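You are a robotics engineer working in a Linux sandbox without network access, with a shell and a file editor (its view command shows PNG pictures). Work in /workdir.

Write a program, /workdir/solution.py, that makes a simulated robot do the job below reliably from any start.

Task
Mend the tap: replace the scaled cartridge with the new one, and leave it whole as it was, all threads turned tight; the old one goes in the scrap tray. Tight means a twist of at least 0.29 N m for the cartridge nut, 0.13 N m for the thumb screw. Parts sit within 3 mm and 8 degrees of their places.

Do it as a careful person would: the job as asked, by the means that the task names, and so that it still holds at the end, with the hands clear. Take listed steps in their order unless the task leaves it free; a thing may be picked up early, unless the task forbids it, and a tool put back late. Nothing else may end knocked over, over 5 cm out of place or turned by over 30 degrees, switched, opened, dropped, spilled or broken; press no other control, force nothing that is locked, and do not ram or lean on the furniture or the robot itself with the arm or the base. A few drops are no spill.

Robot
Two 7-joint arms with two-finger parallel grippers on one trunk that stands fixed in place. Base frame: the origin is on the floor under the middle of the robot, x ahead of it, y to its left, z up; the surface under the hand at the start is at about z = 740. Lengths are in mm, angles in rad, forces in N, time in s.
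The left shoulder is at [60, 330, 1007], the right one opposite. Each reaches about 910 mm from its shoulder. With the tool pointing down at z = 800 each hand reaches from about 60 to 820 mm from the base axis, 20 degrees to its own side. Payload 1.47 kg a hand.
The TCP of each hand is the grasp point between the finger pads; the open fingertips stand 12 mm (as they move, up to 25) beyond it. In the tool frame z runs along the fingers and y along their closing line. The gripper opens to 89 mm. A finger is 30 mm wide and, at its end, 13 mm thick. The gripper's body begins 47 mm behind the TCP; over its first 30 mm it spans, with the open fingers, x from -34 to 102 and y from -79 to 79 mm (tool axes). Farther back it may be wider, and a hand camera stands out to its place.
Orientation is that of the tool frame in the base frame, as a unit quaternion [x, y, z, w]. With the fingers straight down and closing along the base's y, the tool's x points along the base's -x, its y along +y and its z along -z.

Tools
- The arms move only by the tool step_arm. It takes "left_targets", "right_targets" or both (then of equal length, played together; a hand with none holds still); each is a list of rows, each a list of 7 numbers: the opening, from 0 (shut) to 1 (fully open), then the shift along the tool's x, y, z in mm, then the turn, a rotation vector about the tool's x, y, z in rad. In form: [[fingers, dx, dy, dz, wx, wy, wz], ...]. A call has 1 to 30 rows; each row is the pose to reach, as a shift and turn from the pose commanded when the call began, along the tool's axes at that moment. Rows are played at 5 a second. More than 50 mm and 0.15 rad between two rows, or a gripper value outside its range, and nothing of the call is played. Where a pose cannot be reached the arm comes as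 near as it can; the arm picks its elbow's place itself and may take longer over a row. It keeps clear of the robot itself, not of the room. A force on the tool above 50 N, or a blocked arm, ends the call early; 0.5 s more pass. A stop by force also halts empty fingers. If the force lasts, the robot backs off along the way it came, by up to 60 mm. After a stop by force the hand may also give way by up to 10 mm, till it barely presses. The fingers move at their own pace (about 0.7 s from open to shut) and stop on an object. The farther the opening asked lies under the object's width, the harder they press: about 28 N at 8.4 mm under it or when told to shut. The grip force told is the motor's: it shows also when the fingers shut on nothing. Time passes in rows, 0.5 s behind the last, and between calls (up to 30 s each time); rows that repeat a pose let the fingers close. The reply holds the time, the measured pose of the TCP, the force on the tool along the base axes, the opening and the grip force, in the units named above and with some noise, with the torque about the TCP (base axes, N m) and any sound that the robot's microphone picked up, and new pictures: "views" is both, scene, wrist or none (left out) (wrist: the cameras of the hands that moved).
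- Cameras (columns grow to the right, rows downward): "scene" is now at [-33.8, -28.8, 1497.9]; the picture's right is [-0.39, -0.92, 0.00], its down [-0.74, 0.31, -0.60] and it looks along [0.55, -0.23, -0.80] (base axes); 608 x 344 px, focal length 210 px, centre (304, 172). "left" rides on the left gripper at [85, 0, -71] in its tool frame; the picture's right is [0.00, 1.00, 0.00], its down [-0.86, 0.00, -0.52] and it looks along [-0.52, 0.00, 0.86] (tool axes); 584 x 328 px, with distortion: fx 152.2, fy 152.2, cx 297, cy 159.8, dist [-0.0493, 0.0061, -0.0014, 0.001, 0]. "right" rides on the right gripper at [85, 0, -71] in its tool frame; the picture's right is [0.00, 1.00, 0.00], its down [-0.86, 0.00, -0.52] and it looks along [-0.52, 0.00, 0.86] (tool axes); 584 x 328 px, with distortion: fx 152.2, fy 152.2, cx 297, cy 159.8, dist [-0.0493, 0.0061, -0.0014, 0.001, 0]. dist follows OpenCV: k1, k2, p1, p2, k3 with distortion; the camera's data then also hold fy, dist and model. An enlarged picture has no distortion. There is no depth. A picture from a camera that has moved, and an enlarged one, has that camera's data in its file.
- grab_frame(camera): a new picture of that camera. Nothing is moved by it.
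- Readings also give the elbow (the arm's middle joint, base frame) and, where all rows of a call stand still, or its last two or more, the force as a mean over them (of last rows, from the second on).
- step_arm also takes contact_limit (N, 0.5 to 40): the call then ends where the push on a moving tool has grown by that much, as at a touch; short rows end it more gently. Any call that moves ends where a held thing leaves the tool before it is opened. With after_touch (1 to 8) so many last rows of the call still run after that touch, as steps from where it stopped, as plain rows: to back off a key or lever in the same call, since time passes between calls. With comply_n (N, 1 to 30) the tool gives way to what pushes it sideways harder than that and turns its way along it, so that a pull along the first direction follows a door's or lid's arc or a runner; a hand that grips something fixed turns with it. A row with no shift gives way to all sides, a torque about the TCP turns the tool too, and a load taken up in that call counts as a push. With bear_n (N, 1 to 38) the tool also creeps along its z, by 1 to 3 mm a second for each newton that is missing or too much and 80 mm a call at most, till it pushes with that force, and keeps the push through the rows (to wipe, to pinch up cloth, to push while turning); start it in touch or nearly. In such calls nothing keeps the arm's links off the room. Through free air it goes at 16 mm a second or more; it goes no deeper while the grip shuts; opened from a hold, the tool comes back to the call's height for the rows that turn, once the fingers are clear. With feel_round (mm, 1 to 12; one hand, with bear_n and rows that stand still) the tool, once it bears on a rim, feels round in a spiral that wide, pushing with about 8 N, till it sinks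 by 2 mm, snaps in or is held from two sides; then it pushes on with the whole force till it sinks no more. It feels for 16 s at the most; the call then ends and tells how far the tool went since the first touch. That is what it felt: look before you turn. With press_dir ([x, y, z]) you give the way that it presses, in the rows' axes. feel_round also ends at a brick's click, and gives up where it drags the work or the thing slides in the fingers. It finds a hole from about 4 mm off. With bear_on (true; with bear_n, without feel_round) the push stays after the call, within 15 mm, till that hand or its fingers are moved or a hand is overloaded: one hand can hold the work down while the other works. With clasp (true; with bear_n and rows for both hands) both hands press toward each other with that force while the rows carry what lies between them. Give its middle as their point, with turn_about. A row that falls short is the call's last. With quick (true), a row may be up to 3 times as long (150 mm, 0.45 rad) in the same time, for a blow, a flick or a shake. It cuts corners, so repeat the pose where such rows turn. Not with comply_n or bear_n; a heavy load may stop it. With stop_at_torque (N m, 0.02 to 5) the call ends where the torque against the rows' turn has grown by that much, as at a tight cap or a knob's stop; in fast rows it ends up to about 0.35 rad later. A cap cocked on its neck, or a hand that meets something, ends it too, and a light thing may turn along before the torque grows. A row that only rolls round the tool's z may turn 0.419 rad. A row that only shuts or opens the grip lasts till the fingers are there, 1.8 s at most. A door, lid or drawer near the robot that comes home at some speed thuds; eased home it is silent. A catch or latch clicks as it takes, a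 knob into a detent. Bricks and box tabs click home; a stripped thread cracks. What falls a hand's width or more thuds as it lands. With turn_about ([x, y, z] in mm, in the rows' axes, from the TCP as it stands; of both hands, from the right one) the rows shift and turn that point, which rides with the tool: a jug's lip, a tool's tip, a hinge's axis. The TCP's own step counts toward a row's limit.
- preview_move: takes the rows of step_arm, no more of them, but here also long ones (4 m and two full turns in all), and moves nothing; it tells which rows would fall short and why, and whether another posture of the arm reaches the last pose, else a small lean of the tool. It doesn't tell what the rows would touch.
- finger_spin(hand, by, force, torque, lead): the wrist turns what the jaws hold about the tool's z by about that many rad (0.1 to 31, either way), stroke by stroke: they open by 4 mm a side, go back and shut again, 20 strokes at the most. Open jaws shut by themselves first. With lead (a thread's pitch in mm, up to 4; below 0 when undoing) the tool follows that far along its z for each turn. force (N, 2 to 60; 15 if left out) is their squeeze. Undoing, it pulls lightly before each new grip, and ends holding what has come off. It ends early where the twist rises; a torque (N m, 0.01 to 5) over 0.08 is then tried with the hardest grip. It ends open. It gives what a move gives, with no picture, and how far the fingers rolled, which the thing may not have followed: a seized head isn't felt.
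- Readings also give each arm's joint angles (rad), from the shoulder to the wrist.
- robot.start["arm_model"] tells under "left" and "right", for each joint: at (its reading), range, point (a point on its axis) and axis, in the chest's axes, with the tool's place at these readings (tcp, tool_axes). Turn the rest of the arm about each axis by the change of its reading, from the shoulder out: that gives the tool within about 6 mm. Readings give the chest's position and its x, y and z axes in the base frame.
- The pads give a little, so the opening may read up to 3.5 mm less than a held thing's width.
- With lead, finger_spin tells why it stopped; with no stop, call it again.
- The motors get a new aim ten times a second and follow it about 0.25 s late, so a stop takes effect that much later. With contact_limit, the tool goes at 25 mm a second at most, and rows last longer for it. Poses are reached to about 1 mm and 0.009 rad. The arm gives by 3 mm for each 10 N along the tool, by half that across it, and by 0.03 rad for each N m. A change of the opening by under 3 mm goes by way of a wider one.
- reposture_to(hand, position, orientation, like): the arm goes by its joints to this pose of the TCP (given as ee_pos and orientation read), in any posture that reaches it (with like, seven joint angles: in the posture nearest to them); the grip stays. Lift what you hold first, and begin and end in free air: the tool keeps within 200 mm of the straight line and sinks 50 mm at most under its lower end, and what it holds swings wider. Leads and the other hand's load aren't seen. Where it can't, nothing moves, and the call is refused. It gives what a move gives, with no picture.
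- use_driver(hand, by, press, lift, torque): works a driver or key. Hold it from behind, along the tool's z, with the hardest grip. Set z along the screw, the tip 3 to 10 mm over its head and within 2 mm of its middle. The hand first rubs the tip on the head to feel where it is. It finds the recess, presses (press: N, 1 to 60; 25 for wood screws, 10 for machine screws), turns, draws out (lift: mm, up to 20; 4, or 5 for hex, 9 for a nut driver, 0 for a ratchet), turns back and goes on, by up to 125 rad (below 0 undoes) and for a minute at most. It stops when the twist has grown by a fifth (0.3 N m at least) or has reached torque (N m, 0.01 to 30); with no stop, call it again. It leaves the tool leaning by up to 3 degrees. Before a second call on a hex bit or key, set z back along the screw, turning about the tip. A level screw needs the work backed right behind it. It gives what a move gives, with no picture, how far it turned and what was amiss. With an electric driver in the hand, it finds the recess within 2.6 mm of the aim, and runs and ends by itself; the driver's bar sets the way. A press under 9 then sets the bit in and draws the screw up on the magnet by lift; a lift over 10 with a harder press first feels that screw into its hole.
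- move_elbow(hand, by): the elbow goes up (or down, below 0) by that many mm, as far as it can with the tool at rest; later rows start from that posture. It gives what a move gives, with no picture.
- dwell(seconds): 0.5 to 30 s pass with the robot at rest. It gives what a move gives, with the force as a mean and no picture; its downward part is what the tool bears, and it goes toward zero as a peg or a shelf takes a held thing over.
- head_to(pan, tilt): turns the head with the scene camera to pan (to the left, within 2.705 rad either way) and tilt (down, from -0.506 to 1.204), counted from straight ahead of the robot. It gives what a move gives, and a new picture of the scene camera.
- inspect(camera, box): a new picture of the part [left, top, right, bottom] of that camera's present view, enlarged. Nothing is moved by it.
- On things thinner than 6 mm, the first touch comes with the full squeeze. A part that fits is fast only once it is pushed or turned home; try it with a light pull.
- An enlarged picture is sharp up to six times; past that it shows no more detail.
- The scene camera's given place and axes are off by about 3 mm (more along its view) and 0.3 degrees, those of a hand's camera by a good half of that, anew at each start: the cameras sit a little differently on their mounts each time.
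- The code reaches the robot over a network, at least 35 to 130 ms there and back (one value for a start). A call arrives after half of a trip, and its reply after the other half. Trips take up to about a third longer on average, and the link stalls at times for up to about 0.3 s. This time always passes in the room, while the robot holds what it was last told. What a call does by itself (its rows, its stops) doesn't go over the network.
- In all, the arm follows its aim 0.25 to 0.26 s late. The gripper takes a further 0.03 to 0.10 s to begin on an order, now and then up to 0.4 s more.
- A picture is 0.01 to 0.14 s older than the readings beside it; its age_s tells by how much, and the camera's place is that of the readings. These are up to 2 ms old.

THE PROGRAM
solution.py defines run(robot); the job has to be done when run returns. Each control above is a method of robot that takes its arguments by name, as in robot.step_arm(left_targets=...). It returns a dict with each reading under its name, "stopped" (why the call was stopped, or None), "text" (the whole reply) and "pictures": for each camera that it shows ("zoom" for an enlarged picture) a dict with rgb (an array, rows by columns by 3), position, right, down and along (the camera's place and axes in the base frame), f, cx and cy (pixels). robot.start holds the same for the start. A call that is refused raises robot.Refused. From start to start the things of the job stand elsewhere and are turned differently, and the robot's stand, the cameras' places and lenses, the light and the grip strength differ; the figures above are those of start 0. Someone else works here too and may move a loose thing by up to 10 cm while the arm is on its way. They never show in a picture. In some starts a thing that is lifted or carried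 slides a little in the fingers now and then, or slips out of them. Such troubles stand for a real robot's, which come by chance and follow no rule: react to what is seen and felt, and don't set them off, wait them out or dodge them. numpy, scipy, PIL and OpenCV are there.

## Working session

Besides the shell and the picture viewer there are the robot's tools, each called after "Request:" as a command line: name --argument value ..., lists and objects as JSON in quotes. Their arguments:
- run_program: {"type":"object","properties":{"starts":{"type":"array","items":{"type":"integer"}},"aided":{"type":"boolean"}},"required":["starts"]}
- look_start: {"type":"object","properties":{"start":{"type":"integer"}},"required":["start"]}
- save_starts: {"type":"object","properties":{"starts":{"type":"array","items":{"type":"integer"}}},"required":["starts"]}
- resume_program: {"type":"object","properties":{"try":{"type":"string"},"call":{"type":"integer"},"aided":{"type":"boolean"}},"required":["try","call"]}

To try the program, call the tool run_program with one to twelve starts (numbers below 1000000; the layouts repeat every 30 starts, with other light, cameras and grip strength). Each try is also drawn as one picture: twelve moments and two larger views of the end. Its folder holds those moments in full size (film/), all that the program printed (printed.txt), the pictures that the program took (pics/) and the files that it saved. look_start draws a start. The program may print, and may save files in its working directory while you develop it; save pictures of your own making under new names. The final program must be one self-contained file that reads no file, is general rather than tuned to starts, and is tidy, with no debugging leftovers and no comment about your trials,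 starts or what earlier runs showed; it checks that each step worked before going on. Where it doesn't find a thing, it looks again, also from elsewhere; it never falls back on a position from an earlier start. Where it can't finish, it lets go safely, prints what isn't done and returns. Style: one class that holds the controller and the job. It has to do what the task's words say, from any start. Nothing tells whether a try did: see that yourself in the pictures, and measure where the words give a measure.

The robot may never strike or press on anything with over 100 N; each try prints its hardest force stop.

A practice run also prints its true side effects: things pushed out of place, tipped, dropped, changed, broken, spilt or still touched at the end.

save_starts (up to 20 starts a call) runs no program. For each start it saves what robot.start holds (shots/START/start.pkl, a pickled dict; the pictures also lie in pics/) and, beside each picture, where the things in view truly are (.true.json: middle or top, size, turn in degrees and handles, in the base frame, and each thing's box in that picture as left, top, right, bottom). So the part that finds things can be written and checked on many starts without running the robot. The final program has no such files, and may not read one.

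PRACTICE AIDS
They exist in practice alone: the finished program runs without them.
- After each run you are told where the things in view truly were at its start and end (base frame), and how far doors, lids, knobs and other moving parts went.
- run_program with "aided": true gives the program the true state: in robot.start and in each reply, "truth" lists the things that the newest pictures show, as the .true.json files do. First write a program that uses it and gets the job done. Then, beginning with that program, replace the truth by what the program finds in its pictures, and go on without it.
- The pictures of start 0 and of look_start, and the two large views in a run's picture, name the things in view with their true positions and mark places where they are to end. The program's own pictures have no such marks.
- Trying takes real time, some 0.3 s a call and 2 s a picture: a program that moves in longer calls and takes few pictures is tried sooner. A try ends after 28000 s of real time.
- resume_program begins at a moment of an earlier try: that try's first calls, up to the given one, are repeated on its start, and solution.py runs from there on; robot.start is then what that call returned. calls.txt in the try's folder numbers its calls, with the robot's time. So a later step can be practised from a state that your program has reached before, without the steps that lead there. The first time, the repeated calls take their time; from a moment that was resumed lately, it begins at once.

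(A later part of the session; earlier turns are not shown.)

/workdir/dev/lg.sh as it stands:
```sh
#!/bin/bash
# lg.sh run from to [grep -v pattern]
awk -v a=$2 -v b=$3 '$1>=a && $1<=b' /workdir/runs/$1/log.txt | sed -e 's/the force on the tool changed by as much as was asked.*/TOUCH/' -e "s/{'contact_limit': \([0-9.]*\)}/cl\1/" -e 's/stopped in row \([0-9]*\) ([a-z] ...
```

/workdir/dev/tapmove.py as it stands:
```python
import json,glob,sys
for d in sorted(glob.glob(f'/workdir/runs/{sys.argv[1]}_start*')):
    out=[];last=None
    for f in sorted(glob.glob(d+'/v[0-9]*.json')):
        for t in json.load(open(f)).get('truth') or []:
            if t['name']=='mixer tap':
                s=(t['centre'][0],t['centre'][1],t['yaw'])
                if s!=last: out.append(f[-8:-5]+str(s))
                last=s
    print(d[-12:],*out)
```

Request:
run_program --starts '[73,74,75,76,77,78,79,80,81,82,83,84]' --aided true

```text
start 73: the program ran to its end; ended at 950 s after 448 calls; force stops 0; side effects: none; picture: runs/031_start73/film.png
truly, at the start (base frame, mm): new cartridge middle [470.0, 218.0, 787.0], turned 74.0 degrees; tap lever middle [563.0, -100.0, 873.0], turned -90.0 degrees; cover dome middle [597.0, -100.0, 846.0], turned -90.0 degrees; thumb screw middle [597.0, -100.0, 881.0], turned -90.0 degrees; scrap top [605.0, -295.0, 744.0], turned -83.0 degrees; tap kit board middle [506.0, 174.0, 754.0], turned -106.0 degrees; scrap tray middle [605.0, -295.0, 755.0], turned -83.0 degrees; mixer tap middle [562.0, -100.0, 790.0], turned -90.0 degrees
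truly, at the end (base frame, mm): new cartridge middle [593.0, -98.0, 848.0], turned -80.0 degrees; tap lever middle [561.0, -105.0, 873.0], turned -78.0 degrees; cover dome middle [594.0, -98.0, 847.0], turned 34.0 degrees; thumb screw middle [594.0, -98.0, 881.0], turned -99.0 degrees; scaled cartridge middle [605.0, -296.0, 777.0], turned -74.0 degrees; scrap top [605.0, -295.0, 744.0], turned -83.0 degrees; clip pack middle [512.0, 490.0, 749.0], turned -86.0 degrees; brown site box right inner wall middle [504.0, 599.0, 741.0], turned to 0.0 degrees (shut 90.0, open 0.0); brown site box right front ear middle [422.0, 662.0, 741.0], turned to -0.0 degrees (shut 90.0, open 0.0); brown site box right wall top middle [504.0, 628.0, 741.0], turned to 0.0 degrees (shut 90.0, open 0.0)
truly, parts that move: brown site box right inner wall turns from 90 (shut) to 0 (open) degrees: 0 at the start, 0 to 0 on the way, 0 at the end; brown site box right front ear turns from 90 (shut) to 0 (open) degrees: -0 at the start, -0 to -0 on the way, -0 at the end; brown site box right wall top turns from 90 (shut) to 0 (open) degrees: 0 at the start, 0 to 0 on the way, 0 at the end; brown site box right outer wall turns from 90 (shut) to 0 (open) degrees: 0 at the start, 0 to 0 on the way, 0 at the end
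Trying to take off the lever: the lever slipped out of the fingers.
Trying to take off the cartridge nut: the cartridge nut slipped out of the fingers.
Trying to fit the new cartridge: the new cartridge does not go on.
Trying to fit the new cartridge: the new cartridge slipped out of the fingers.
The tap is mended.
t 950 cpu 149 pics 99

start 74: the program ran to its end; ended at 700 s after 372 calls; force stops 0; side effects: none; picture: runs/031_start74/film.png
truly, at the start (base frame, mm): new cartridge middle [666.0, 309.0, 773.0], turned -143.0 degrees; tap lever middle [563.0, 0.0, 873.0], turned -90.0 degrees; cover dome middle [597.0, 0.0, 846.0], turned -90.0 degrees; thumb screw middle [597.0, 0.0, 881.0], turned -90.0 degrees; scrap top [611.0, -199.0, 744.0], turned -91.0 degrees; mixer tap middle [562.0, 0.0, 790.0], turned -90.0 degrees; tap kit board middle [572.0, 250.0, 754.0], turned -77.0 degrees; scrap tray middle [611.0, -199.0, 755.0], turned -91.0 degrees
truly, at the end (base frame, mm): new cartridge middle [595.0, 1.0, 848.0], turned -91.0 degrees; tap lever middle [563.0, 0.0, 873.0], turned -89.0 degrees; cover dome middle [597.0, 0.0, 846.0], turned 45.0 degrees; thumb screw middle [597.0, 0.0, 881.0], turned -116.0 degrees; scaled cartridge middle [611.0, -200.0, 777.0], turned -93.0 degrees; scrap top [611.0, -199.0, 744.0], turned -91.0 degrees; clip pack middle [512.0, 590.0, 749.0], turned -86.0 degrees
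truly, parts that move: brown site box right inner wall turns from 90 (shut) to 0 (open) degrees: 0 at the start, 0 to 0 on the way, 0 at the end
Trying to take off the cartridge nut: the cartridge nut slipped out of the fingers.
Trying to put the old cartridge in the scrap tray: the old cartridge slipped out of the fingers.
Trying to fit the cover dome: the cover dome slipped out of the fingers.
The tap is mended.
t 700 cpu 83 pics 75

start 75: the program ran to its end; ended at 867 s after 468 calls; force stops 0; side effects: mt screw on the floor; picture: runs/031_start75/film.png
truly, at the start (base frame, mm): new cartridge middle [426.0, 197.0, 787.0], turned -9.0 degrees; tap lever middle [463.0, 50.0, 873.0], turned -90.0 degrees; cover dome middle [497.0, 50.0, 846.0], turned -90.0 degrees; thumb screw middle [497.0, 50.0, 881.0], turned -90.0 degrees; scrap top [523.0, -215.0, 744.0], turned -84.0 degrees; scrap tray middle [523.0, -215.0, 755.0], turned -84.0 degrees; tap kit board middle [454.0, 305.0, 754.0], turned -82.0 degrees; mixer tap middle [462.0, 50.0, 790.0], turned -90.0 degrees; tap leaflet middle [686.0, 163.0, 873.0], turned -91.0 degrees
truly, at the end (base frame, mm): new cartridge middle [498.0, -85.0, 773.0], turned 113.0 degrees; tap lever middle [463.0, 50.0, 872.0], turned -90.0 degrees; cover dome middle [497.0, 50.0, 846.0], turned -90.0 degrees; thumb screw middle [-901.0, 1350.0, 11.0], turned 135.0 degrees; scrap top [523.0, -215.0, 744.0], turned -84.0 degrees; tap kit board middle [454.0, 305.0, 754.0], turned -82.0 degrees; clip pack middle [412.0, 640.0, 749.0], turned -86.0 degrees; olive pack middle [522.0, 640.0, 749.0], turned -86.0 degrees
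Trying to check the new cartridge: the new cartridge slipped out of the fingers.
Trying to take off the thumb screw: the thumb screw slipped out of the fingers.
Trying to take off the thumb screw: the thumb screw was not found.
Trying to take off the thumb screw: the thumb screw was not found.
Trying to take off the thumb screw: the thumb screw was not found.
Trying to take off the thumb screw: the thumb screw was not found.
Trying to take off the thumb screw: the thumb screw was not found.
Trying to take off the thumb screw: the thumb screw was not found.
Trying to take off the thumb screw: the thumb screw was not found.
Trying to take off the thumb screw: the thumb screw was not found.
Trying to take off the thumb screw: the thumb screw was not found.
Not done: take off the thumb screw; take off the lever; take off the cover dome; take off the cartridge nut; put the old cartridge in the scrap tray; fit the new cartridge; fit the cartridge nut; fit the cover dome; fit the lever; fit the thumb screw.
t 867 cpu 278 pics 259

start 76: the program ran to its end; ended at 873 s after 432 calls; force stops 0; side effects: none; picture: runs/031_start76/film.png
truly, at the start (base frame, mm): new cartridge middle [555.0, 231.0, 787.0], turned -88.0 degrees; tap lever middle [513.0, -50.0, 873.0], turned -90.0 degrees; cover dome middle [547.0, -50.0, 846.0], turned -90.0 degrees; thumb screw middle [547.0, -50.0, 881.0], turned -90.0 degrees; scrap top [556.0, -319.0, 744.0], turned -111.0 degrees; mixer tap middle [512.0, -50.0, 790.0], turned -90.0 degrees; scrap tray middle [556.0, -319.0, 755.0], turned -111.0 degrees; tap kit board middle [556.0, 207.0, 754.0], turned -91.0 degrees; tap leaflet middle [777.0, -77.0, 873.0], turned -90.0 degrees
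truly, at the end (base frame, mm): new cartridge middle [546.0, -50.0, 848.0], turned -91.0 degrees; tap lever middle [513.0, -49.0, 873.0], turned -91.0 degrees; cover dome middle [547.0, -49.0, 846.0], turned 37.0 degrees; thumb screw middle [547.0, -49.0, 881.0], turned 133.0 degrees; scaled cartridge middle [550.0, -315.0, 777.0], turned -86.0 degrees; scrap top [556.0, -319.0, 744.0], turned -111.0 degrees; clip pack middle [462.0, 540.0, 749.0], turned -86.0 degrees; brown site box right inner wall middle [454.0, 649.0, 741.0], turned to 0.0 degrees (shut 90.0, open 0.0); scrap tray middle [556.0, -319.0, 755.0], turned -111.0 degrees; olive pack middle [572.0, 540.0, 749.0], turned -86.0 degrees; brown site box right wall top middle [454.0, 678.0, 741.0], turned to 0.0 degrees (shut 90.0, open 0.0)
truly, parts that move: brown site box right inner wall turns from 90 (shut) to 0 (open) degrees: 0 at the start, 0 to 0 on the way, 0 at the end; brown site box right wall top turns from 90 (shut) to 0 (open) degrees: 0 at the start, 0 to 0 on the way, 0 at the end
Trying to take off the thumb screw: the thumb screw slipped out of the fingers.
Trying to take off the lever: the lever slipped out of the fingers.
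Trying to fit the cartridge nut: the cartridge nut slipped out of the fingers.
Trying to fit the cover dome: the cover dome slipped out of the fingers.
Trying to fit the thumb screw: the thumb screw slipped out of the fingers.
The tap is mended.
t 873 cpu 156 pics 107

start 77: the program ran to its end; ended at 1027 s after 516 calls; force stops 0; side effects: none; picture: runs/031_start77/film.png
truly, at the start (base frame, mm): new cartridge middle [432.0, 132.0, 756.0], turned 12.0 degrees; tap lever middle [513.0, 50.0, 873.0], turned -90.0 degrees; cover dome middle [547.0, 50.0, 846.0], turned -90.0 degrees; thumb screw middle [547.0, 50.0, 881.0], turned -90.0 degrees; scrap top [559.0, -152.0, 744.0], turned -75.0 degrees; tap kit board middle [472.0, 298.0, 754.0], turned -81.0 degrees; mixer tap middle [512.0, 50.0, 790.0], turned -90.0 degrees; tap leaflet middle [725.0, 174.0, 873.0], turned -89.0 degrees; scrap tray middle [559.0, -152.0, 755.0], turned -75.0 degrees
truly, at the end (base frame, mm): new cartridge middle [543.0, 54.0, 848.0], turned -77.0 degrees; tap lever middle [511.0, 47.0, 873.0], turned -77.0 degrees; cover dome middle [544.0, 55.0, 846.0], turned -101.0 degrees; thumb screw middle [544.0, 55.0, 881.0], turned -101.0 degrees; scaled cartridge middle [560.0, -151.0, 777.0], turned -64.0 degrees; scrap top [559.0, -152.0, 744.0], turned -75.0 degrees; tap kit board middle [471.0, 298.0, 754.0], turned -81.0 degrees; clip pack middle [462.0, 640.0, 749.0], turned -86.0 degrees
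Trying to check the new cartridge: the new cartridge slipped out of the fingers.
Trying to take off the thumb screw: the thumb screw slipped out of the fingers.
Trying to take off the lever: the lever slipped out of the fingers.
Trying to take off the cover dome: the cover dome slipped out of the fingers.
Trying to take off the cartridge nut: the cartridge nut slipped out of the fingers.
Trying to put the old cartridge in the scrap tray: the old cartridge slipped out of the fingers.
The tap is mended.
t 1027 cpu 184 pics 112

start 78: the program ran to its end; ended at 1008 s after 480 calls; force stops 0; side effects: none; picture: runs/031_start78/film.png
truly, at the start (base frame, mm): new cartridge middle [449.0, 230.0, 787.0], turned 49.0 degrees; tap lever middle [413.0, -50.0, 873.0], turned -90.0 degrees; cover dome middle [447.0, -50.0, 846.0], turned -90.0 degrees; thumb screw middle [447.0, -50.0, 881.0], turned -90.0 degrees; scrap top [496.0, -255.0, 744.0], turned -63.0 degrees; tap kit board middle [401.0, 239.0, 754.0], turned -101.0 degrees; tap leaflet middle [632.0, 56.0, 873.0], turned -87.0 degrees; mixer tap middle [412.0, -50.0, 790.0], turned -90.0 degrees; scrap tray middle [496.0, -255.0, 755.0], turned -63.0 degrees
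truly, at the end (base frame, mm): new cartridge middle [446.0, -50.0, 848.0], turned -89.0 degrees; tap lever middle [413.0, -50.0, 873.0], turned -89.0 degrees; cover dome middle [447.0, -50.0, 846.0], turned -90.0 degrees; thumb screw middle [447.0, -50.0, 881.0], turned -94.0 degrees; scaled cartridge middle [498.0, -258.0, 777.0], turned -54.0 degrees; scrap top [497.0, -257.0, 744.0], turned -63.0 degrees; clip pack middle [362.0, 540.0, 749.0], turned -86.0 degrees; olive pack middle [472.0, 540.0, 749.0], turned -86.0 degrees; tap kit board middle [401.0, 239.0, 754.0], turned -101.0 degrees; brown site box right inner wall middle [354.0, 649.0, 741.0], turned to 0.0 degrees (shut 90.0, open 0.0); scrap tray middle [497.0, -257.0, 755.0], turned -63.0 degrees; brown site box right wall top middle [354.0, 678.0, 741.0], turned to 0.0 degrees (shut 90.0, open 0.0)
truly, parts that move: brown site box right inner wall turns from 90 (shut) to 0 (open) degrees: 0 at the start, 0 to 0 on the way, 0 at the end; brown site box right wall top turns from 90 (shut) to 0 (open) degrees: 0 at the start, 0 to 0 on the way, 0 at the end; brown site box right outer wall turns from 90 (shut) to 0 (open) degrees: 0 at the start, 0 to 0 on the way, 0 at the end
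Trying to take off the lever: the lever slipped out of the fingers.
Trying to take off the lever: the fingers had no room at the lever.
Trying to take off the cartridge nut: the cartridge nut slipped out of the fingers.
Trying to put the old cartridge in the scrap tray: the old cartridge slipped out of the fingers.
Trying to fit the new cartridge: the new cartridge slipped out of the fingers.
Trying to fit the cartridge nut: the cartridge nut slipped out of the fingers.
The tap is mended.
t 1008 cpu 216 pics 114

start 79: the program ran to its end; ended at 2031 s after 554 calls; force stops 0; side effects: none; picture: runs/031_start79/film.png
truly, at the start (base frame, mm): new cartridge middle [626.0, 467.0, 773.0], turned 70.0 degrees; tap lever middle [513.0, 100.0, 873.0], turned -90.0 degrees; cover dome middle [547.0, 100.0, 846.0], turned -90.0 degrees; thumb screw middle [547.0, 100.0, 881.0], turned -90.0 degrees; scrap top [578.0, -108.0, 744.0], turned -96.0 degrees; tap kit board middle [434.0, 330.0, 754.0], turned -89.0 degrees; mixer tap middle [512.0, 100.0, 790.0], turned -90.0 degrees; scrap tray middle [578.0, -108.0, 755.0], turned -96.0 degrees
truly, at the end (base frame, mm): new cartridge middle [626.0, 467.0, 773.0], turned 70.0 degrees; tap lever middle [516.0, 102.0, 856.0], turned -90.0 degrees; cartridge nut middle [547.0, 102.0, 843.0], turned -87.0 degrees; cover dome middle [547.0, 102.0, 846.0], turned -87.0 degrees; thumb screw middle [397.0, 258.0, 769.0], turned 48.0 degrees; scaled cartridge middle [545.0, 102.0, 848.0], turned -87.0 degrees; scrap top [578.0, -108.0, 744.0], turned -96.0 degrees; tap kit board middle [434.0, 330.0, 754.0], turned -89.0 degrees
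truly, parts that move: brown site box right inner wall turns from 90 (shut) to 0 (open) degrees: 0 at the start, 0 to 0 on the way, 0 at the end; brown site box right wall top turns from 90 (shut) to 0 (open) degrees: 0 at the start, 0 to 0 on the way, 0 at the end; brown site box right back ear turns from 90 (shut) to 0 (open) degrees: 0 at the start, 0 to 0 on the way, 0 at the end; brown site box right lid wing turns from 90 (shut) to 0 (open) degrees: 0 at the start, 0 to 0 on the way, 0 at the end; brown site box right outer wall turns from 90 (shut) to 0 (open) degrees: 0 at the start, 0 to 0 on the way, 0 at the end; brown site box right front ear turns from 90 (shut) to 0 (open) degrees: -0 at the start, -0 to -0 on the way, -0 at the end; brown site box front wall turns from 90 (shut) to 0 (open) degrees: 0 at the start, 0 to 0 on the way, 0 at the end; brown site box back wall turns from 90 (shut) to 0 (open) degrees: -0 at the start, -0 to -0 on the way, -0 at the end
Trying to take off the thumb screw: the thumb screw slipped out of the fingers.
Trying to take off the lever: the lever slipped out of the fingers.
Trying to take off the lever: the lever was not found.
Trying to take off the lever: the lever was not found.
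Trying to take off the lever: the lever was not found.
Trying to take off the lever: the lever was not found.
Trying to take off the lever: the lever was not found.
Trying to take off the lever: the lever was not found.
Trying to take off the lever: the lever was not found.
Trying to take off the lever: the lever was not found.
Trying to take off the lever: the lever was not found.
Not done: take off the lever; take off the cover dome; take off the cartridge nut; put the old cartridge in the scrap tray; fit the new cartridge; fit the cartridge nut; fit the cover dome; fit the lever; fit the thumb screw.
t 2031 cpu 1264 pics 306

start 80: the program ran to its end; ended at 1313 s after 718 calls; force stops 0; side effects: mt screw on the floor; picture: runs/031_start80/film.png
truly, at the start (base frame, mm): new cartridge middle [415.0, 33.0, 764.0], turned 0.0 degrees; tap lever middle [413.0, -50.0, 873.0], turned -90.0 degrees; cover dome middle [447.0, -50.0, 846.0], turned -90.0 degrees; thumb screw middle [447.0, -50.0, 881.0], turned -90.0 degrees; scrap top [464.0, -306.0, 744.0], turned -107.0 degrees; mixer tap middle [412.0, -50.0, 790.0], turned -90.0 degrees; scrap tray middle [464.0, -306.0, 755.0], turned -107.0 degrees; tap kit board middle [325.0, 183.0, 754.0], turned -87.0 degrees; tap leaflet middle [656.0, -90.0, 873.0], turned -93.0 degrees
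truly, at the end (base frame, mm): new cartridge middle [446.0, -49.0, 848.0], turned -88.0 degrees; tap lever middle [413.0, -50.0, 872.0], turned -88.0 degrees; cover dome middle [447.0, -50.0, 846.0], turned 105.0 degrees; thumb screw middle [357.0, -383.0, 12.0], turned 113.0 degrees; scaled cartridge middle [464.0, -308.0, 777.0], turned -76.0 degrees; scrap top [464.0, -306.0, 744.0], turned -107.0 degrees; clip pack middle [362.0, 540.0, 749.0], turned -86.0 degrees; olive pack middle [472.0, 540.0, 749.0], turned -86.0 degrees; scrap tray middle [464.0, -306.0, 755.0], turned -107.0 degrees; brown site box right inner wall middle [354.0, 649.0, 741.0], turned to 0.0 degrees (shut 90.0, open 0.0); brown site box right wall top middle [354.0, 678.0, 741.0], turned to 0.0 degrees (shut 90.0, open 0.0); tap kit board middle [325.0, 184.0, 754.0], turned -87.0 degrees; brown site box right outer wall middle [354.0, 707.0, 741.0], turned to 0.0 degrees (shut 90.0, open 0.0)
truly, parts that move: brown site box right inner wall turns from 90 (shut) to 0 (open) degrees: 0 at the start, 0 to 0 on the way, 0 at the end; brown site box right wall top turns from 90 (shut) to 0 (open) degrees: 0 at the start, 0 to 0 on the way, 0 at the end; brown site box right outer wall turns from 90 (shut) to 0 (open) degrees: 0 at the start, 0 to 0 on the way, 0 at the end
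Trying to check the new cartridge: the new cartridge slipped out of the fingers.
Trying to take off the lever: the lever slipped out of the fingers.
Trying to take off the lever: the lever slipped out of the fingers.
Trying to take off the cover dome: the cover dome slipped out of the fingers.
Trying to put the old cartridge in the scrap tray: the old cartridge slipped out of the fingers.
Trying to fit the cartridge nut: the cartridge nut slipped out of the fingers.
Trying to fit the thumb screw: the thumb screw slipped out of the fingers.
Trying to fit the thumb screw: the thumb screw slipped out of the fingers.
Trying to fit the thumb screw: the thumb screw was not found.
Trying to fit the thumb screw: the thumb screw was not found.
Trying to fit the thumb screw: the thumb screw was not found.
Trying to fit the thumb screw: the thumb screw was not found.
Trying to fit the thumb screw: the thumb screw was not found.
Trying to fit the thumb screw: the thumb screw was not found.
Trying to fit the thumb screw: the thumb screw was not found.
Trying to fit the thumb screw: the thumb screw was not found.
Not done: fit the thumb screw.
t 1312 cpu 360 pics 301

start 81: the program ran to its end; ended at 764 s after 389 calls; force stops 0; side effects: none; picture: runs/031_start81/film.png
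truly, at the start (base frame, mm): new cartridge middle [464.0, 352.0, 773.0], turned -15.0 degrees; tap lever middle [463.0, 0.0, 873.0], turned -90.0 degrees; cover dome middle [497.0, 0.0, 846.0], turned -90.0 degrees; thumb screw middle [497.0, 0.0, 881.0], turned -90.0 degrees; scrap top [513.0, -173.0, 744.0], turned -113.0 degrees; tap kit board middle [387.0, 226.0, 754.0], turned -91.0 degrees; mixer tap middle [462.0, 0.0, 790.0], turned -90.0 degrees; scrap tray middle [513.0, -173.0, 755.0], turned -113.0 degrees
truly, at the end (base frame, mm): new cartridge middle [496.0, 1.0, 848.0], turned -91.0 degrees; tap lever middle [464.0, 1.0, 873.0], turned -91.0 degrees; cover dome middle [497.0, 1.0, 846.0], turned 86.0 degrees; thumb screw middle [497.0, 1.0, 881.0], turned -83.0 degrees; scaled cartridge middle [515.0, -174.0, 777.0], turned -89.0 degrees; scrap top [513.0, -173.0, 744.0], turned -113.0 degrees; clip pack middle [412.0, 590.0, 749.0], turned -86.0 degrees; tap kit board middle [387.0, 226.0, 754.0], turned -91.0 degrees; olive pack middle [522.0, 590.0, 749.0], turned -86.0 degrees
truly, parts that move: brown site box right inner wall turns from 90 (shut) to 0 (open) degrees: 0 at the start, 0 to 0 on the way, 0 at the end; brown site box right wall top turns from 90 (shut) to 0 (open) degrees: 0 at the start, 0 to 0 on the way, 0 at the end; brown site box right outer wall turns from 90 (shut) to 0 (open) degrees: 0 at the start, 0 to 0 on the way, 0 at the end; brown site box right back ear turns from 90 (shut) to 0 (open) degrees: 0 at the start, 0 to 0 on the way, 0 at the end; brown site box right lid wing turns from 90 (shut) to 0 (open) degrees: 0 at the start, 0 to 0 on the way, 0 at the end; brown site box right front ear turns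 from 90 (shut) to 0 (open) degrees: -0 at the start, -0 to -0 on the way, -0 at the end
Trying to take off the lever: the lever slipped out of the fingers.
Trying to take off the cover dome: the cover dome slipped out of the fingers.
Trying to fit the cartridge nut: the cartridge nut slipped out of the fingers.
The tap is mended.
t 764 cpu 124 pics 83

start 82: the program ran to its end; ended at 989 s after 491 calls; force stops 0; side effects: none; picture: runs/031_start82/film.png
truly, at the start (base frame, mm): new cartridge middle [466.0, 87.0, 787.0], turned 119.0 degrees; tap lever middle [513.0, -100.0, 873.0], turned -90.0 degrees; cover dome middle [547.0, -100.0, 846.0], turned -90.0 degrees; thumb screw middle [547.0, -100.0, 881.0], turned -90.0 degrees; scrap top [607.0, -337.0, 744.0], turned -102.0 degrees; tap kit board middle [514.0, 183.0, 754.0], turned -109.0 degrees
truly, at the end (base frame, mm): new cartridge middle [546.0, -100.0, 848.0], turned -91.0 degrees; tap lever middle [513.0, -100.0, 873.0], turned -88.0 degrees; cover dome middle [547.0, -100.0, 846.0], turned -115.0 degrees; thumb screw middle [547.0, -100.0, 881.0], turned 132.0 degrees; scaled cartridge middle [608.0, -340.0, 777.0], turned -100.0 degrees; scrap top [607.0, -337.0, 744.0], turned -102.0 degrees; clip pack middle [462.0, 490.0, 749.0], turned -86.0 degrees; brown site box right inner wall middle [454.0, 599.0, 741.0], turned to 0.0 degrees (shut 90.0, open 0.0); brown site box right wall top middle [454.0, 628.0, 741.0], turned to 0.0 degrees (shut 90.0, open 0.0); brown site box right front ear middle [373.0, 662.0, 741.0], turned to -0.0 degrees (shut 90.0, open 0.0); olive pack middle [572.0, 490.0, 749.0], turned -86.0 degrees; brown site box right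 outer wall middle [454.0, 657.0, 741.0], turned to 0.0 degrees (shut 90.0, open 0.0)
truly, parts that move: brown site box right inner wall turns from 90 (shut) to 0 (open) degrees: 0 at the start, 0 to 0 on the way, 0 at the end; brown site box right wall top turns from 90 (shut) to 0 (open) degrees: 0 at the start, 0 to 0 on the way, 0 at the end; brown site box right front ear turns from 90 (shut) to 0 (open) degrees: -0 at the start, -0 to -0 on the way, -0 at the end; brown site box right outer wall turns from 90 (shut) to 0 (open) degrees: 0 at the start, 0 to 0 on the way, 0 at the end
Trying to take off the cover dome: the cover dome slipped out of the fingers.
Trying to take off the cartridge nut: the cartridge nut slipped out of the fingers.
Trying to put the old cartridge in the scrap tray: the old cartridge slipped out of the fingers.
Trying to fit the lever: the lever slipped out of the fingers.
Trying to fit the thumb screw: the thumb screw slipped out of the fingers.
The tap is mended.
t 989 cpu 211 pics 117

start 83: the program ran to its end; ended at 761 s after 421 calls; force stops 0; side effects: mt screw on the floor; picture: runs/031_start83/film.png
truly, at the start (base frame, mm): new cartridge middle [436.0, 253.0, 773.0], turned -140.0 degrees; tap lever middle [513.0, -100.0, 873.0], turned -90.0 degrees; cover dome middle [547.0, -100.0, 846.0], turned -90.0 degrees; thumb screw middle [547.0, -100.0, 881.0], turned -90.0 degrees; scrap top [567.0, -293.0, 744.0], turned -84.0 degrees; tap kit board middle [442.0, 120.0, 754.0], turned -99.0 degrees; mixer tap middle [512.0, -100.0, 790.0], turned -90.0 degrees
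truly, at the end (base frame, mm): new cartridge middle [436.0, 253.0, 773.0], turned -140.0 degrees; tap lever middle [513.0, -100.0, 872.0], turned -90.0 degrees; cover dome middle [547.0, -100.0, 846.0], turned -90.0 degrees; thumb screw middle [489.0, -147.0, 11.0], turned -52.0 degrees; scaled cartridge middle [546.0, -100.0, 848.0], turned -90.0 degrees; scrap top [567.0, -293.0, 744.0], turned -84.0 degrees; clip pack middle [462.0, 490.0, 749.0], turned -86.0 degrees; brown site box right inner wall middle [454.0, 599.0, 741.0], turned to 0.0 degrees (shut 90.0, open 0.0); brown site box right wall top middle [454.0, 628.0, 741.0], turned to 0.0 degrees (shut 90.0, open 0.0); brown site box right front ear middle [372.0, 662.0, 741.0], turned to -0.0 degrees (shut 90.0, open 0.0); olive pack middle [572.0, 490.0, 749.0], turned -86.0 degrees; brown site box right outer wall middle [454.0, 657.0, 741.0], turned to 0.0 degrees (shut 90.0, open 0.0); scrap tray middle [567.0, -293.0, 755.0], turned -84.0 degrees
truly, parts that move: brown site box right inner wall turns from 90 (shut) to 0 (open) degrees: 0 at the start, 0 to 0 on the way, 0 at the end; brown site box right wall top turns from 90 (shut) to 0 (open) degrees: 0 at the start, 0 to 0 on the way, 0 at the end; brown site box right front ear turns from 90 (shut) to 0 (open) degrees: -0 at the start, -0 to -0 on the way, -0 at the end; brown site box right outer wall turns from 90 (shut) to 0 (open) degrees: 0 at the start, 0 to 0 on the way, 0 at the end; brown site box right back ear turns from 90 (shut) to 0 (open) degrees: 0 at the start, 0 to 0 on the way, 0 at the end
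Trying to take off the thumb screw: the thumb screw slipped out of the fingers.
Trying to take off the thumb screw: the thumb screw was not found.
Trying to take off the thumb screw: the thumb screw was not found.
Trying to take off the thumb screw: the thumb screw was not found.
Trying to take off the thumb screw: the thumb screw was not found.
Trying to take off the thumb screw: the thumb screw was not found.
Trying to take off the thumb screw: the thumb screw was not found.
Trying to take off the thumb screw: the thumb screw was not found.
Trying to take off the thumb screw: the thumb screw was not found.
Trying to take off the thumb screw: the thumb screw was not found.
Not done: take off the thumb screw; take off the lever; take off the cover dome; take off the cartridge nut; put the old cartridge in the scrap tray; fit the new cartridge; fit the cartridge nut; fit the cover dome; fit the lever; fit the thumb screw.
t 761 cpu 219 pics 252

start 84: the program ran to its end; ended at 874 s after 474 calls; force stops 0; side effects: none; picture: runs/031_start84/film.png
truly, at the start (base frame, mm): new cartridge middle [547.0, 147.0, 757.0], turned 12.0 degrees; tap lever middle [463.0, 50.0, 873.0], turned -90.0 degrees; cover dome middle [497.0, 50.0, 846.0], turned -90.0 degrees; thumb screw middle [497.0, 50.0, 881.0], turned -90.0 degrees; scrap top [531.0, -145.0, 744.0], turned -58.0 degrees; tap kit board middle [474.0, 297.0, 754.0], turned -76.0 degrees; mixer tap middle [462.0, 50.0, 790.0], turned -90.0 degrees; scrap tray middle [531.0, -145.0, 755.0], turned -58.0 degrees
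truly, at the end (base frame, mm): new cartridge middle [393.0, -86.0, 773.0], turned 68.0 degrees; tap lever middle [314.0, 141.0, 747.0], turned -93.0 degrees; cartridge nut middle [392.0, -175.0, 751.0], turned 26.0 degrees; cover dome middle [332.0, -11.0, 758.0], turned -89.0 degrees; thumb screw middle [454.0, 219.0, 769.0], turned 58.0 degrees; scaled cartridge middle [529.0, -145.0, 777.0], turned -77.0 degrees; scrap top [531.0, -145.0, 744.0], turned -58.0 degrees; tap kit board middle [474.0, 297.0, 754.0], turned -76.0 degrees; clip pack middle [412.0, 640.0, 749.0], turned -86.0 degrees; olive pack middle [522.0, 640.0, 749.0], turned -86.0 degrees
Trying to check the new cartridge: the new cartridge slipped out of the fingers.
Trying to take off the cartridge nut: the cartridge nut slipped out of the fingers.
Trying to fit the new cartridge: the new cartridge does not sit right.
Trying to fit the new cartridge: the new cartridge does not sit right.
Trying to fit the new cartridge: the new cartridge does not sit right.
Trying to fit the new cartridge: the new cartridge does not sit right.
Trying to fit the new cartridge: the new cartridge does not sit right.
Trying to fit the new cartridge: the new cartridge does not sit right.
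Trying to fit the new cartridge: the new cartridge does not sit right.
Trying to fit the new cartridge: the new cartridge does not sit right.
Trying to fit the new cartridge: the new cartridge does not sit right.
Trying to fit the new cartridge: the new cartridge does not go on.
Not done: fit the new cartridge; fit the cartridge nut; fit the cover dome; fit the lever; fit the thumb screw.
t 874 cpu 100 pics 106
```

```bash
cd /workdir; python3 dev/tapmove.py 031; grep -n "DROP" runs/031_start{84,73,77,79,75,80,83}/log.txt | sed -e 's/  */ /g' | cut -c10-160; n=$(grep -m1 "> put_on . new" runs/031_start84/log.txt | awk '{print $1}'); W=190 dev/lg.sh 031_start84 $n $((n+75)) | head -90
```

```text
/031_start73 002(562.0, -100.0, -90.0) 047(559.0, -104.0, -80.0) 093(560.0, -104.0, -80.0)
/031_start74 001(562.0, 0.0, -90.0)
/031_start75 001(462.0, 50.0, -90.0)
/031_start76 001(512.0, -50.0, -90.0)
/031_start77 001(512.0, 50.0, -90.0) 044(512.0, 51.0, -88.0) 073(509.0, 47.0, -78.0)
/031_start78 001(412.0, -50.0, -90.0)
/031_start79 001(512.0, 100.0, -90.0) 026(511.0, 100.0, -87.0)
/031_start80 001(412.0, -50.0, -90.0)
/031_start81 001(462.0, 0.0, -90.0)
/031_start82 001(512.0, -100.0, -90.0)
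/031_start83 001(512.0, -100.0, -90.0)
/031_start84 001(462.0, 50.0, -90.0) 047(459.0, 43.0, -78.0)
start84/log.txt:89: 111 DROP new from [394.8 -52.4 777.8] to [398.0, -87.0, 757.0] tilt 90 tap [497.2 49.9 739.5]
start84/log.txt:314: 345 DROP nut from [479.1 13.6 903.7] to [497.0, 50.0, 847.0] tilt 0 tap [497.2 49.9 739.5]
start73/log.txt:159: 188 DROP lever from [ 447.1 -190.3 762. ] to [413.0, -188.0, 747.0] tilt 6 tap [597.4 -99.7 740. ]
start73/log.txt:263: 343 DROP nut from [ 585.2 -100.3 902.8] to [597.0, -100.0, 847.0] tilt 0 tap [597.4 -99.7 740. ]
start73/log.txt:479: 578 DROP new from [596.3 -96.4 851.1] to [579.0, -107.0, 859.0] tilt 59 tap [594.5 -97.5 740. ]
start77/log.txt:120: 141 DROP new from [397.6 -39.5 783.4] to [446.0, -22.0, 759.0] tilt 85 tap [547.1 50.3 740.3]
start77/log.txt:258: 306 DROP screw from [539.4 62.1 908.7] to [547.0, 50.0, 885.0] tilt 0 tap [547.1 50.3 740.3]
start77/log.txt:333: 375 DROP lever from [367.2 79.3 791.8] to [340.0, 33.0, 747.0] tilt 7 tap [547.1 50.3 740.3]
start77/log.txt:383: 460 DROP dome from [525.6 16.8 905.4] to [540.0, 48.0, 863.0] tilt 23 tap [547.1 50.3 740.3]
start77/log.txt:475: 574 DROP nut from [549.1 52.2 899.8] to [547.0, 52.0, 847.0] tilt 0 tap [547. 51.9 740.3]
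start77/log.txt:558: 667 DROP old from [ 560.9 -153.7 777.4] to [558.0, -150.0, 777.0] tilt 0 tap [547. 51.9 740.3]
start79/log.txt:119: 159 DROP screw from [537.1 109.2 908.6] to [547.0, 100.0, 885.0] tilt 0 tap [546.9 100.4 740.5]
start79/log.txt:194: 228 DROP lever from [522.3 67. 906. ] to [516.0, 102.0, 856.0] tilt 54 tap [546.9 100.4 740.5]
start75/log.txt:89: 105 DROP new from [455.2 73.3 913.4] to [530.0, 158.0, 757.0] tilt 90 tap [496.9 50.2 740.5]
start75/log.txt:221: 261 DROP screw from [426.2 229.3 802. ] to [-219.0, 660.0, 11.0] tilt 90 tap [496.9 50.2 740.5]
start80/log.txt:86: 104 DROP new from [410.5 3.5 924.5] to [416.0, 55.0, 773.0] tilt 0 tap [447.1 -49.6 739.9]
start80/log.txt:229: 285 DROP lever from [ 372.3 -200. 795.2] to [342.0, -220.0, 747.0] tilt 6 tap [447.1 -49.6 739.9]
start80/log.txt:285: 380 DROP dome from [ 282.7 -125.1 761.3] to [287.0, -121.0, 758.0] tilt 0 tap [447.1 -49.6 739.9]
start80/log.txt:398: 517 DROP old from [ 463.4 -303.9 811.9] to [464.0, -305.0, 777.0] tilt 0 tap [447.1 -49.6 739.9]
start80/log.txt:521: 646 DROP nut from [446.2 -49.2 873. ] to [446.0, -50.0, 855.0] tilt 9 tap [447.1 -49.6 739.9]
start80/log.txt:766: 901 DROP screw from [353.1 -60.5 897.6] to [357.0, -383.0, 12.0] tilt 180 tap [447.1 -49.6 739.9]
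start83/log.txt:119: 161 DROP screw from [500.7 -53.9 909.2] to [489.0, -147.0, 11.0] tilt 90 tap [546.9 -99.7 740.5]
 446 . 3 r [530. -145.5 851.8] t0.00 y-2.40 [0.5 0.3 -0.1 2.1 0. 0.8 -0.4] F [-0.4, 0.5, -0.7] Mz 0.0 w 88.4 0.0 
 446 spot old [v55] 1 [([530.5 -144.9 743.1] ln0.00 x0.25 z-2.58) 0.49] ERR[2.9 0.4 -0.9] t0/0 dyaw -178 0.3s
 446 < examine [([530.5 -144.9 743.1] ln0.00 x0.25 z-2.58) 0.49] ERR[2.9 0.4 -0.9] t0/0 dyaw -178
 446 < locate ([530.5 -144.9 743.1] ln0.00 x0.25 z-2.58) ERR[2.9 0.4 -0.9] t0/0 dyaw -178
 446 > put_on r new
 446 > locate r new
 446 > examine r new ([391. -84.5 739.1] ln0.01 x0.72 z2.70)
 451 . 22 r [329.7 -439.5 1100.2] t0.00 y-0.95 [0.4 -0.8 -0.5 2.2 -0.3 1.6 -2.2] F [-0.3, 0.4, -0.3] Mz 0.0 w 88.4 0.0 
 458 . 29 l [391.2 -83. 845.8] t0.01 y3.86 [0.9 0.3 -0. 2. 0. 0.8 1.6] F [0.2, -0.2, -0.3] Mz -0.03 w 88.9 0.1 
 458 spot new [v56] 1 [([391.2 -84.5 739.1] ln0.00 x0.71 z2.41) 0.62] ERR[0.2 -0.5 -0.9] t0/0 dyaw 0 0.2s
 458 spot stem [v56] 20 [([391.2 -84.4 739.1] ln0.00 x2.26 z2.52) 0.65] 0.1s
 458 key [([391.2 -84.5 739.1] ln0.00 x0.69 z2.52) 0.90] ERR[0.3 -0.5 -0.9] t0/0 dyaw 0
 458 < examine [([391.2 -84.5 739.1] ln0.00 x0.69 z2.52) 0.62] ERR[0.3 -0.5 -0.9] t0/0 dyaw 0
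 458 < locate ([391.2 -84.5 739.1] ln0.00 x0.69 z2.52) ERR[0.3 -0.5 -0.9] t0/0 dyaw 0
 458 > pick_up l new ([391.2 -84.5 739.1] ln0.00 x0.69 z2.52)
 460 . 3 l [391.5 -84.1 836.3] t0.01 y3.84 [0.9 0.4 -0. 2. 0. 0.8 1.6] F [0.3, -0.7, 0.4] Mz -0.02 w 50.4 0.1 
 462 . 11 l [391.8 -83.8 785.4] t0.00 y3.84 [0.9 0.5 -0. 2. 0. 0.7 1.6] F [0.2, -0.2, 0.3] Mz 0.0 w 50.4 0.0 cl5 
 464 . 1 l [391.8 -83.6 785.3] t0.00 y3.84 [0.9 0.5 -0. 2. 0. 0.7 1.6] F [-0.2, 0.6, 0.6] Mz 0.0 w 34.3 27.8 
 464 > lift l
 465 . 3 l [391.5 -84.4 800.7] t0.00 y3.84 [0.9 0.4 -0. 2. 0. 0.7 1.6] F [0.3, 0.4, -0.3] Mz 0.0 w 34.3 27.5 cl35 
 465 > insert l new
 471 . 25 l [497.2 50.3 895.7] t0.00 y0.01 [0. 0.3 0.6 2. -0.2 1. -2.4] F [-1.3, -0.5, -1.4] Mz -0.02 w 34.3 28.1 
 471 > in_hand l
 471 spot new [v57] 1 [([497.6 50.4 849.4] ln0.00 x3.12 z-2.46) 0.43] ERR[-1. 0.4 2.4] t0/0 dyaw -1 0.2s
 471 spot new [v57] 9 [([500.2 50.5 842.7] ln0.00 x3.12 z-0.68) 0.54] ERR[1.8 0.5 -4.3] t0/0 dyaw -1 0.3s
 471 < in_hand 0.54 ([-3. 0.1 53. ] ln3.14 x0.03 z-3.00)ERR[1.8 0.5 -4.3] t0/0 dyaw -1
 471 > lower_into l ([494. 49.7 867.5] ln3.14 x-3.12 z-0.12) 26.00 5
 472 . 1 l [494.5 49.6 895.7] t0.00 y0.02 [0. 0.3 0.6 2. -0.2 1. -2.4] F [0.9, 0.1, -0.5] Mz -0.01 w 34.3 28.2 cl5 
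 474 . 11 l [494.2 50. 889.7] t0.00 y0.02 [0. 0.3 0.6 2. -0.2 0.9 -2.4] F [-0.2, 0.6, 0.2] Mz 0.01 w 34.3 27.8 cl5 r5 TOUCH
 474 < lower_into 22.18 
 477 . 3 l [492.9 51.2 872.8] t0.00 y0.02 [0. 0.3 0.6 2. -0.2 0.9 -2.4] F [0.3, 0.6, 1.4] Mz -0.01 w 34.3 27.8 {'bear_n': 8, 'feel_round': 2} r3 it sank and bears again, or is held from two 
 477 > let_go l
 478 . 1 l [492.2 51.6 873.6] t0.01 y0.02 [0. 0.3 0.6 2. -0.2 0.9 -2.4] F [0.2, -1.2, -1.4] Mz 0.01 w 34.3 27.8 
 479 . 1 l [492.3 52.6 873.8] t0.01 y0.02 [0. 0.3 0.6 2. -0.2 0.9 -2.4] F [-0.8, -0.7, 0.3] Mz -0.02 w 48.3 0.1 
 481 . 5 l [491.1 52.2 919.2] t0.01 y0.02 [-0. 0.2 0.6 2. -0.1 1. -2.4] F [0.1, -0.2, -0.9] Mz -0.02 w 48.3 0.1 
 481 > sits l new
 482 . 3 l [497.1 51.3 923. ] t0.00 y-0.00 [-0. 0.2 0.6 1.9 -0.2 1. -2.5] F [0.1, -0.1, 0.3] Mz 0.01 w 88.2 0.0 
 482 spot new [v58] 1 [([497.3 50. 819.3] ln0.01 x3.11 z1.87) 0.29] ERR[2.7 -0.5 -3.7] t0/3 dyaw -3 0.3s
 485 . 9 l [496.9 50.1 922.7] t0.00 y1.92 [0.2 0.2 0.4 1.9 -0.1 1. -0.6] F [-0.4, 0.1, 0.1] Mz 0.01 w 88.2 0.1 
 485 spot new [v58 v59] 1 [([497.1 49.9 821.8] ln0.01 x-3.09 z2.69) 0.26] ERR[2.3 -1. -1.2] t0/3 dyaw 0 0.4s
 485 < sits False 
 485 ! put_on RuntimeError('the new cartridge does not sit right')
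 485 > make_safe l
 486 . 1 l [496.9 50.1 922.6] t0.00 y1.92 [0.2 0.2 0.4 1.9 -0.1 1. -0.6] F [-1.1, 0.0, 0.5] Mz -0.03 w 88.2 0.1 
 488 . 4 l [496.8 50.4 962.6] t0.00 y1.92 [0.2 0.2 0.4 1.9 -0.1 1.1 -0.6] F [0.8, -0.1, -0.1] Mz -0.01 w 88.2 0.0 
 488 > put_on l new
 488 > locate l new
 488 > examine l new ([497.1 49.9 821.8] ln0.01 x-3.09 z2.69)
 491 . 12 l [497.1 50.8 929.5] t0.00 y0.05 [0. 0.2 0.6 1.9 -0.1 1. -2.4] F [-0.3, -0.5, -0.4] Mz -0.01 w 88.2 0.1 
 491 spot new [v60] 1 [([495.6 51.4 821.8] ln0.01 x-3.11 z2.50) 0.55] ERR[0.7 0.5 -1.2] t0/3 dyaw 0 0.2s
 491 spot stem [v60] 20 [([495.5 51.4 821.8] ln0.01 x-1.55 z2.55) 0.51] 0.1s
 491 key [([495.6 51.4 821.8] ln0.01 x-3.12 z2.55) 0.85] ERR[0.7 0.5 -1.2] t0/3 dyaw 0
 491 < examine [([495.6 51.4 821.8] ln0.01 x-3.12 z2.55) 0.55] ERR[0.7 0.5 -1.2] t0/3 dyaw 0
 491 < locate ([495.6 51.4 821.8] ln0.01 x-3.12 z2.55) ERR[0.7 0.5 -1.2] t0/3 dyaw 0
 491 > pick_up l new ([495.6 51.4 821.8] ln0.01 x-3.12 z2.55)
 492 . 3 l [494.6 52.2 919.9] t0.01 y0.02 [0. 0.2 0.6 1.9 -0.1 1. -2.4] F [0.3, 0.4, -0.2] Mz -0.01 w 50.1 0.1 
 495 . 11 l [494.5 51.9 869.6] t0.01 y0.02 [0.1 0.3 0.5 2. -0.2 0.9 -2.4] F [0.2, 0.5, 0.7] Mz 0.01 w 50.1 0.0 cl5 
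 497 . 1 l [495.2 51.9 870.4] t0.02 y0.02 [0.1 0.3 0.5 2. -0.2 0.9 -2.4] F [0.8, -2.3, -0.1] Mz -0.04 w 34.4 27.6 
 497 > lift l
 498 . 5 l [494.8 52.4 896.7] t0.01 y0.02 [0. 0.3 0.6 2. -0.2 0.9 -2.4] F [1.0, 0.5, -0.3] Mz -0.01 w 34.4 27.0 cl35 
 498 > insert l new
 500 . 3 l [496.4 49.9 898.3] t0.00 y0.01 [0.1 0.3 0.6 2. -0.2 1. -2.4] F [-0.3, -0.4, -0.5] Mz -0.02 w 34.4 27.7 
 500 > in_hand l
 500 spot new [v61] 1 [([495.9 49.8 850.5] ln0.01 x3.13 z2.83) 0.46] ERR[0.2 -0.1 -0.6] t0/4 dyaw -1 0.2s
 500 spot new [v61] 9 [([495.7 49.9 846.8] ln0.07 x3.12 z0.03) 0.55] ERR[2.6 -0. -4.2] t4/4 dyaw -2 0.3s
 500 < in_hand 0.55 ([0.8 0.1 51.5] ln3.07 x0.03 z-3.14)ERR[2.6 -0. -4.2] t4/4 dyaw -2
 500 > lower_into l ([494.2 49.8 865.9] ln3.07 x-3.11 z0.02) 26.00 5
 501 . 1 l [494.1 49.6 894.8] t0.07 y0.03 [0.1 0.2 0.6 2. -0.2 0.9 -2.4] F [-0.6, 0.0, -0.8] Mz -0.01 w 34.4 27.3 cl5 
 503 . 11 l [493.9 50. 887. ] t0.08 y0.03 [0.1 0.2 0.5 2. -0.2 0.8 -2.4] F [-0.5, 0.0, -0.4] Mz 0.0 w 34.4 27.8 cl5 r5 TOUCH
 503 < lower_into 21.10 
 506 . 3 l [494.2 51.4 870.7] t0.06 y0.03 [0.1 0.3 0.5 2.1 -0.2 0.8 -2.4] F [-0.5, -0.2, 0.0] Mz -0.01 w 34.4 27.8 {'bear_n': 8, 'feel_round': 2} r3 it sank and bears again, or is held from 
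 506 > let_go l
 507 . 1 l [493.9 51.8 870.7] t0.06 y0.03 [0.1 0.3 0.5 2.1 -0.2 0.8 -2.4] F [0.0, -1.9, 0.0] Mz -0.03 w 34.4 28.0 
 508 . 1 l [493.8 52.8 870.8] t0.06 y0.03 [0.1 0.3 0.5 2.1 -0.2 0.8 -2.4] F [-0.2, 0.7, -0.7] Mz 0.0 w 48.1 0.0 
 510 . 5 l [491.4 52.5 918.2] t0.06 y0.03 [0. 0.2 0.6 2. -0.2 0.9 -2.4] F [-0.1, -0.2, -0.8] Mz 0.0 w 48.1 0.0 
 510 > sits l new
 511 . 3 l [497.1 51. 922.3] t0.01 y-0.00 [0. 0.2 0.6 1.9 -0.1 1. -2.5] F [0.2, 0.0, 0.4] Mz 0.0 w 88.3 0.0 
 511 spot new [v62] 1 [([497.1 50.2 815.3] ln0.00 x3.14 z0.38) 0.26] ERR[2.8 -1.7 -7.7] t0/3 dyaw -2 0.3s
 514 . 9 l [497.6 50.2 922.6] t0.00 y1.92 [0.2 0.2 0.4 1.9 -0.1 1. -0.6] F [0.6, 0.7, 0.2] Mz 0.01 w 88.3 0.0 
 514 spot new [v62 v63] 1 [([497.1 49.5 824.3] ln0.01 x-3.11 z1.95) 0.27] ERR[2.5 -2.2 1.3] t0/3 dyaw 0 0.5s
 514 < sits False 
 514 ! put_on RuntimeError('the new cartridge does not sit right')
 514 > make_safe l
 515 . 1 l [497.6 50.2 922.6] t0.00 y1.92 [0.2 0.2 0.4 1.9 -0.1 1. -0.6] F [-0.2, 0.2, 0.5] Mz -0.03 w 88.3 0.0 
 517 . 4 l [497.6 50.5 962.3] t0.00 y1.92 [0.2 0.2 0.4 1.8 -0.1 1.1 -0.6] F [0.5, -0.6, 0.6] Mz 0.03 w 88.3 0.0 
 517 > put_on l new
 517 > locate l new
 517 > examine l new ([497.1 49.5 824.3] ln0.01 x-3.11 z1.95)
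 520 . 12 l [497.4 50.5 931.8] t0.00 y0.03 [0.1 0.2 0.5 1.9 -0.1 1.1 -2.5] F [-0.4, 1.3, 0.0] Mz 0.01 w 88.3 0.1 
 520 spot new [v64] 1 [([493.9 51.1 824.3] ln0.02 x-3.11 z1.83) 0.54] ERR[-0.7 -0.4 1.3] t0/3 dyaw 0 0.3s
```

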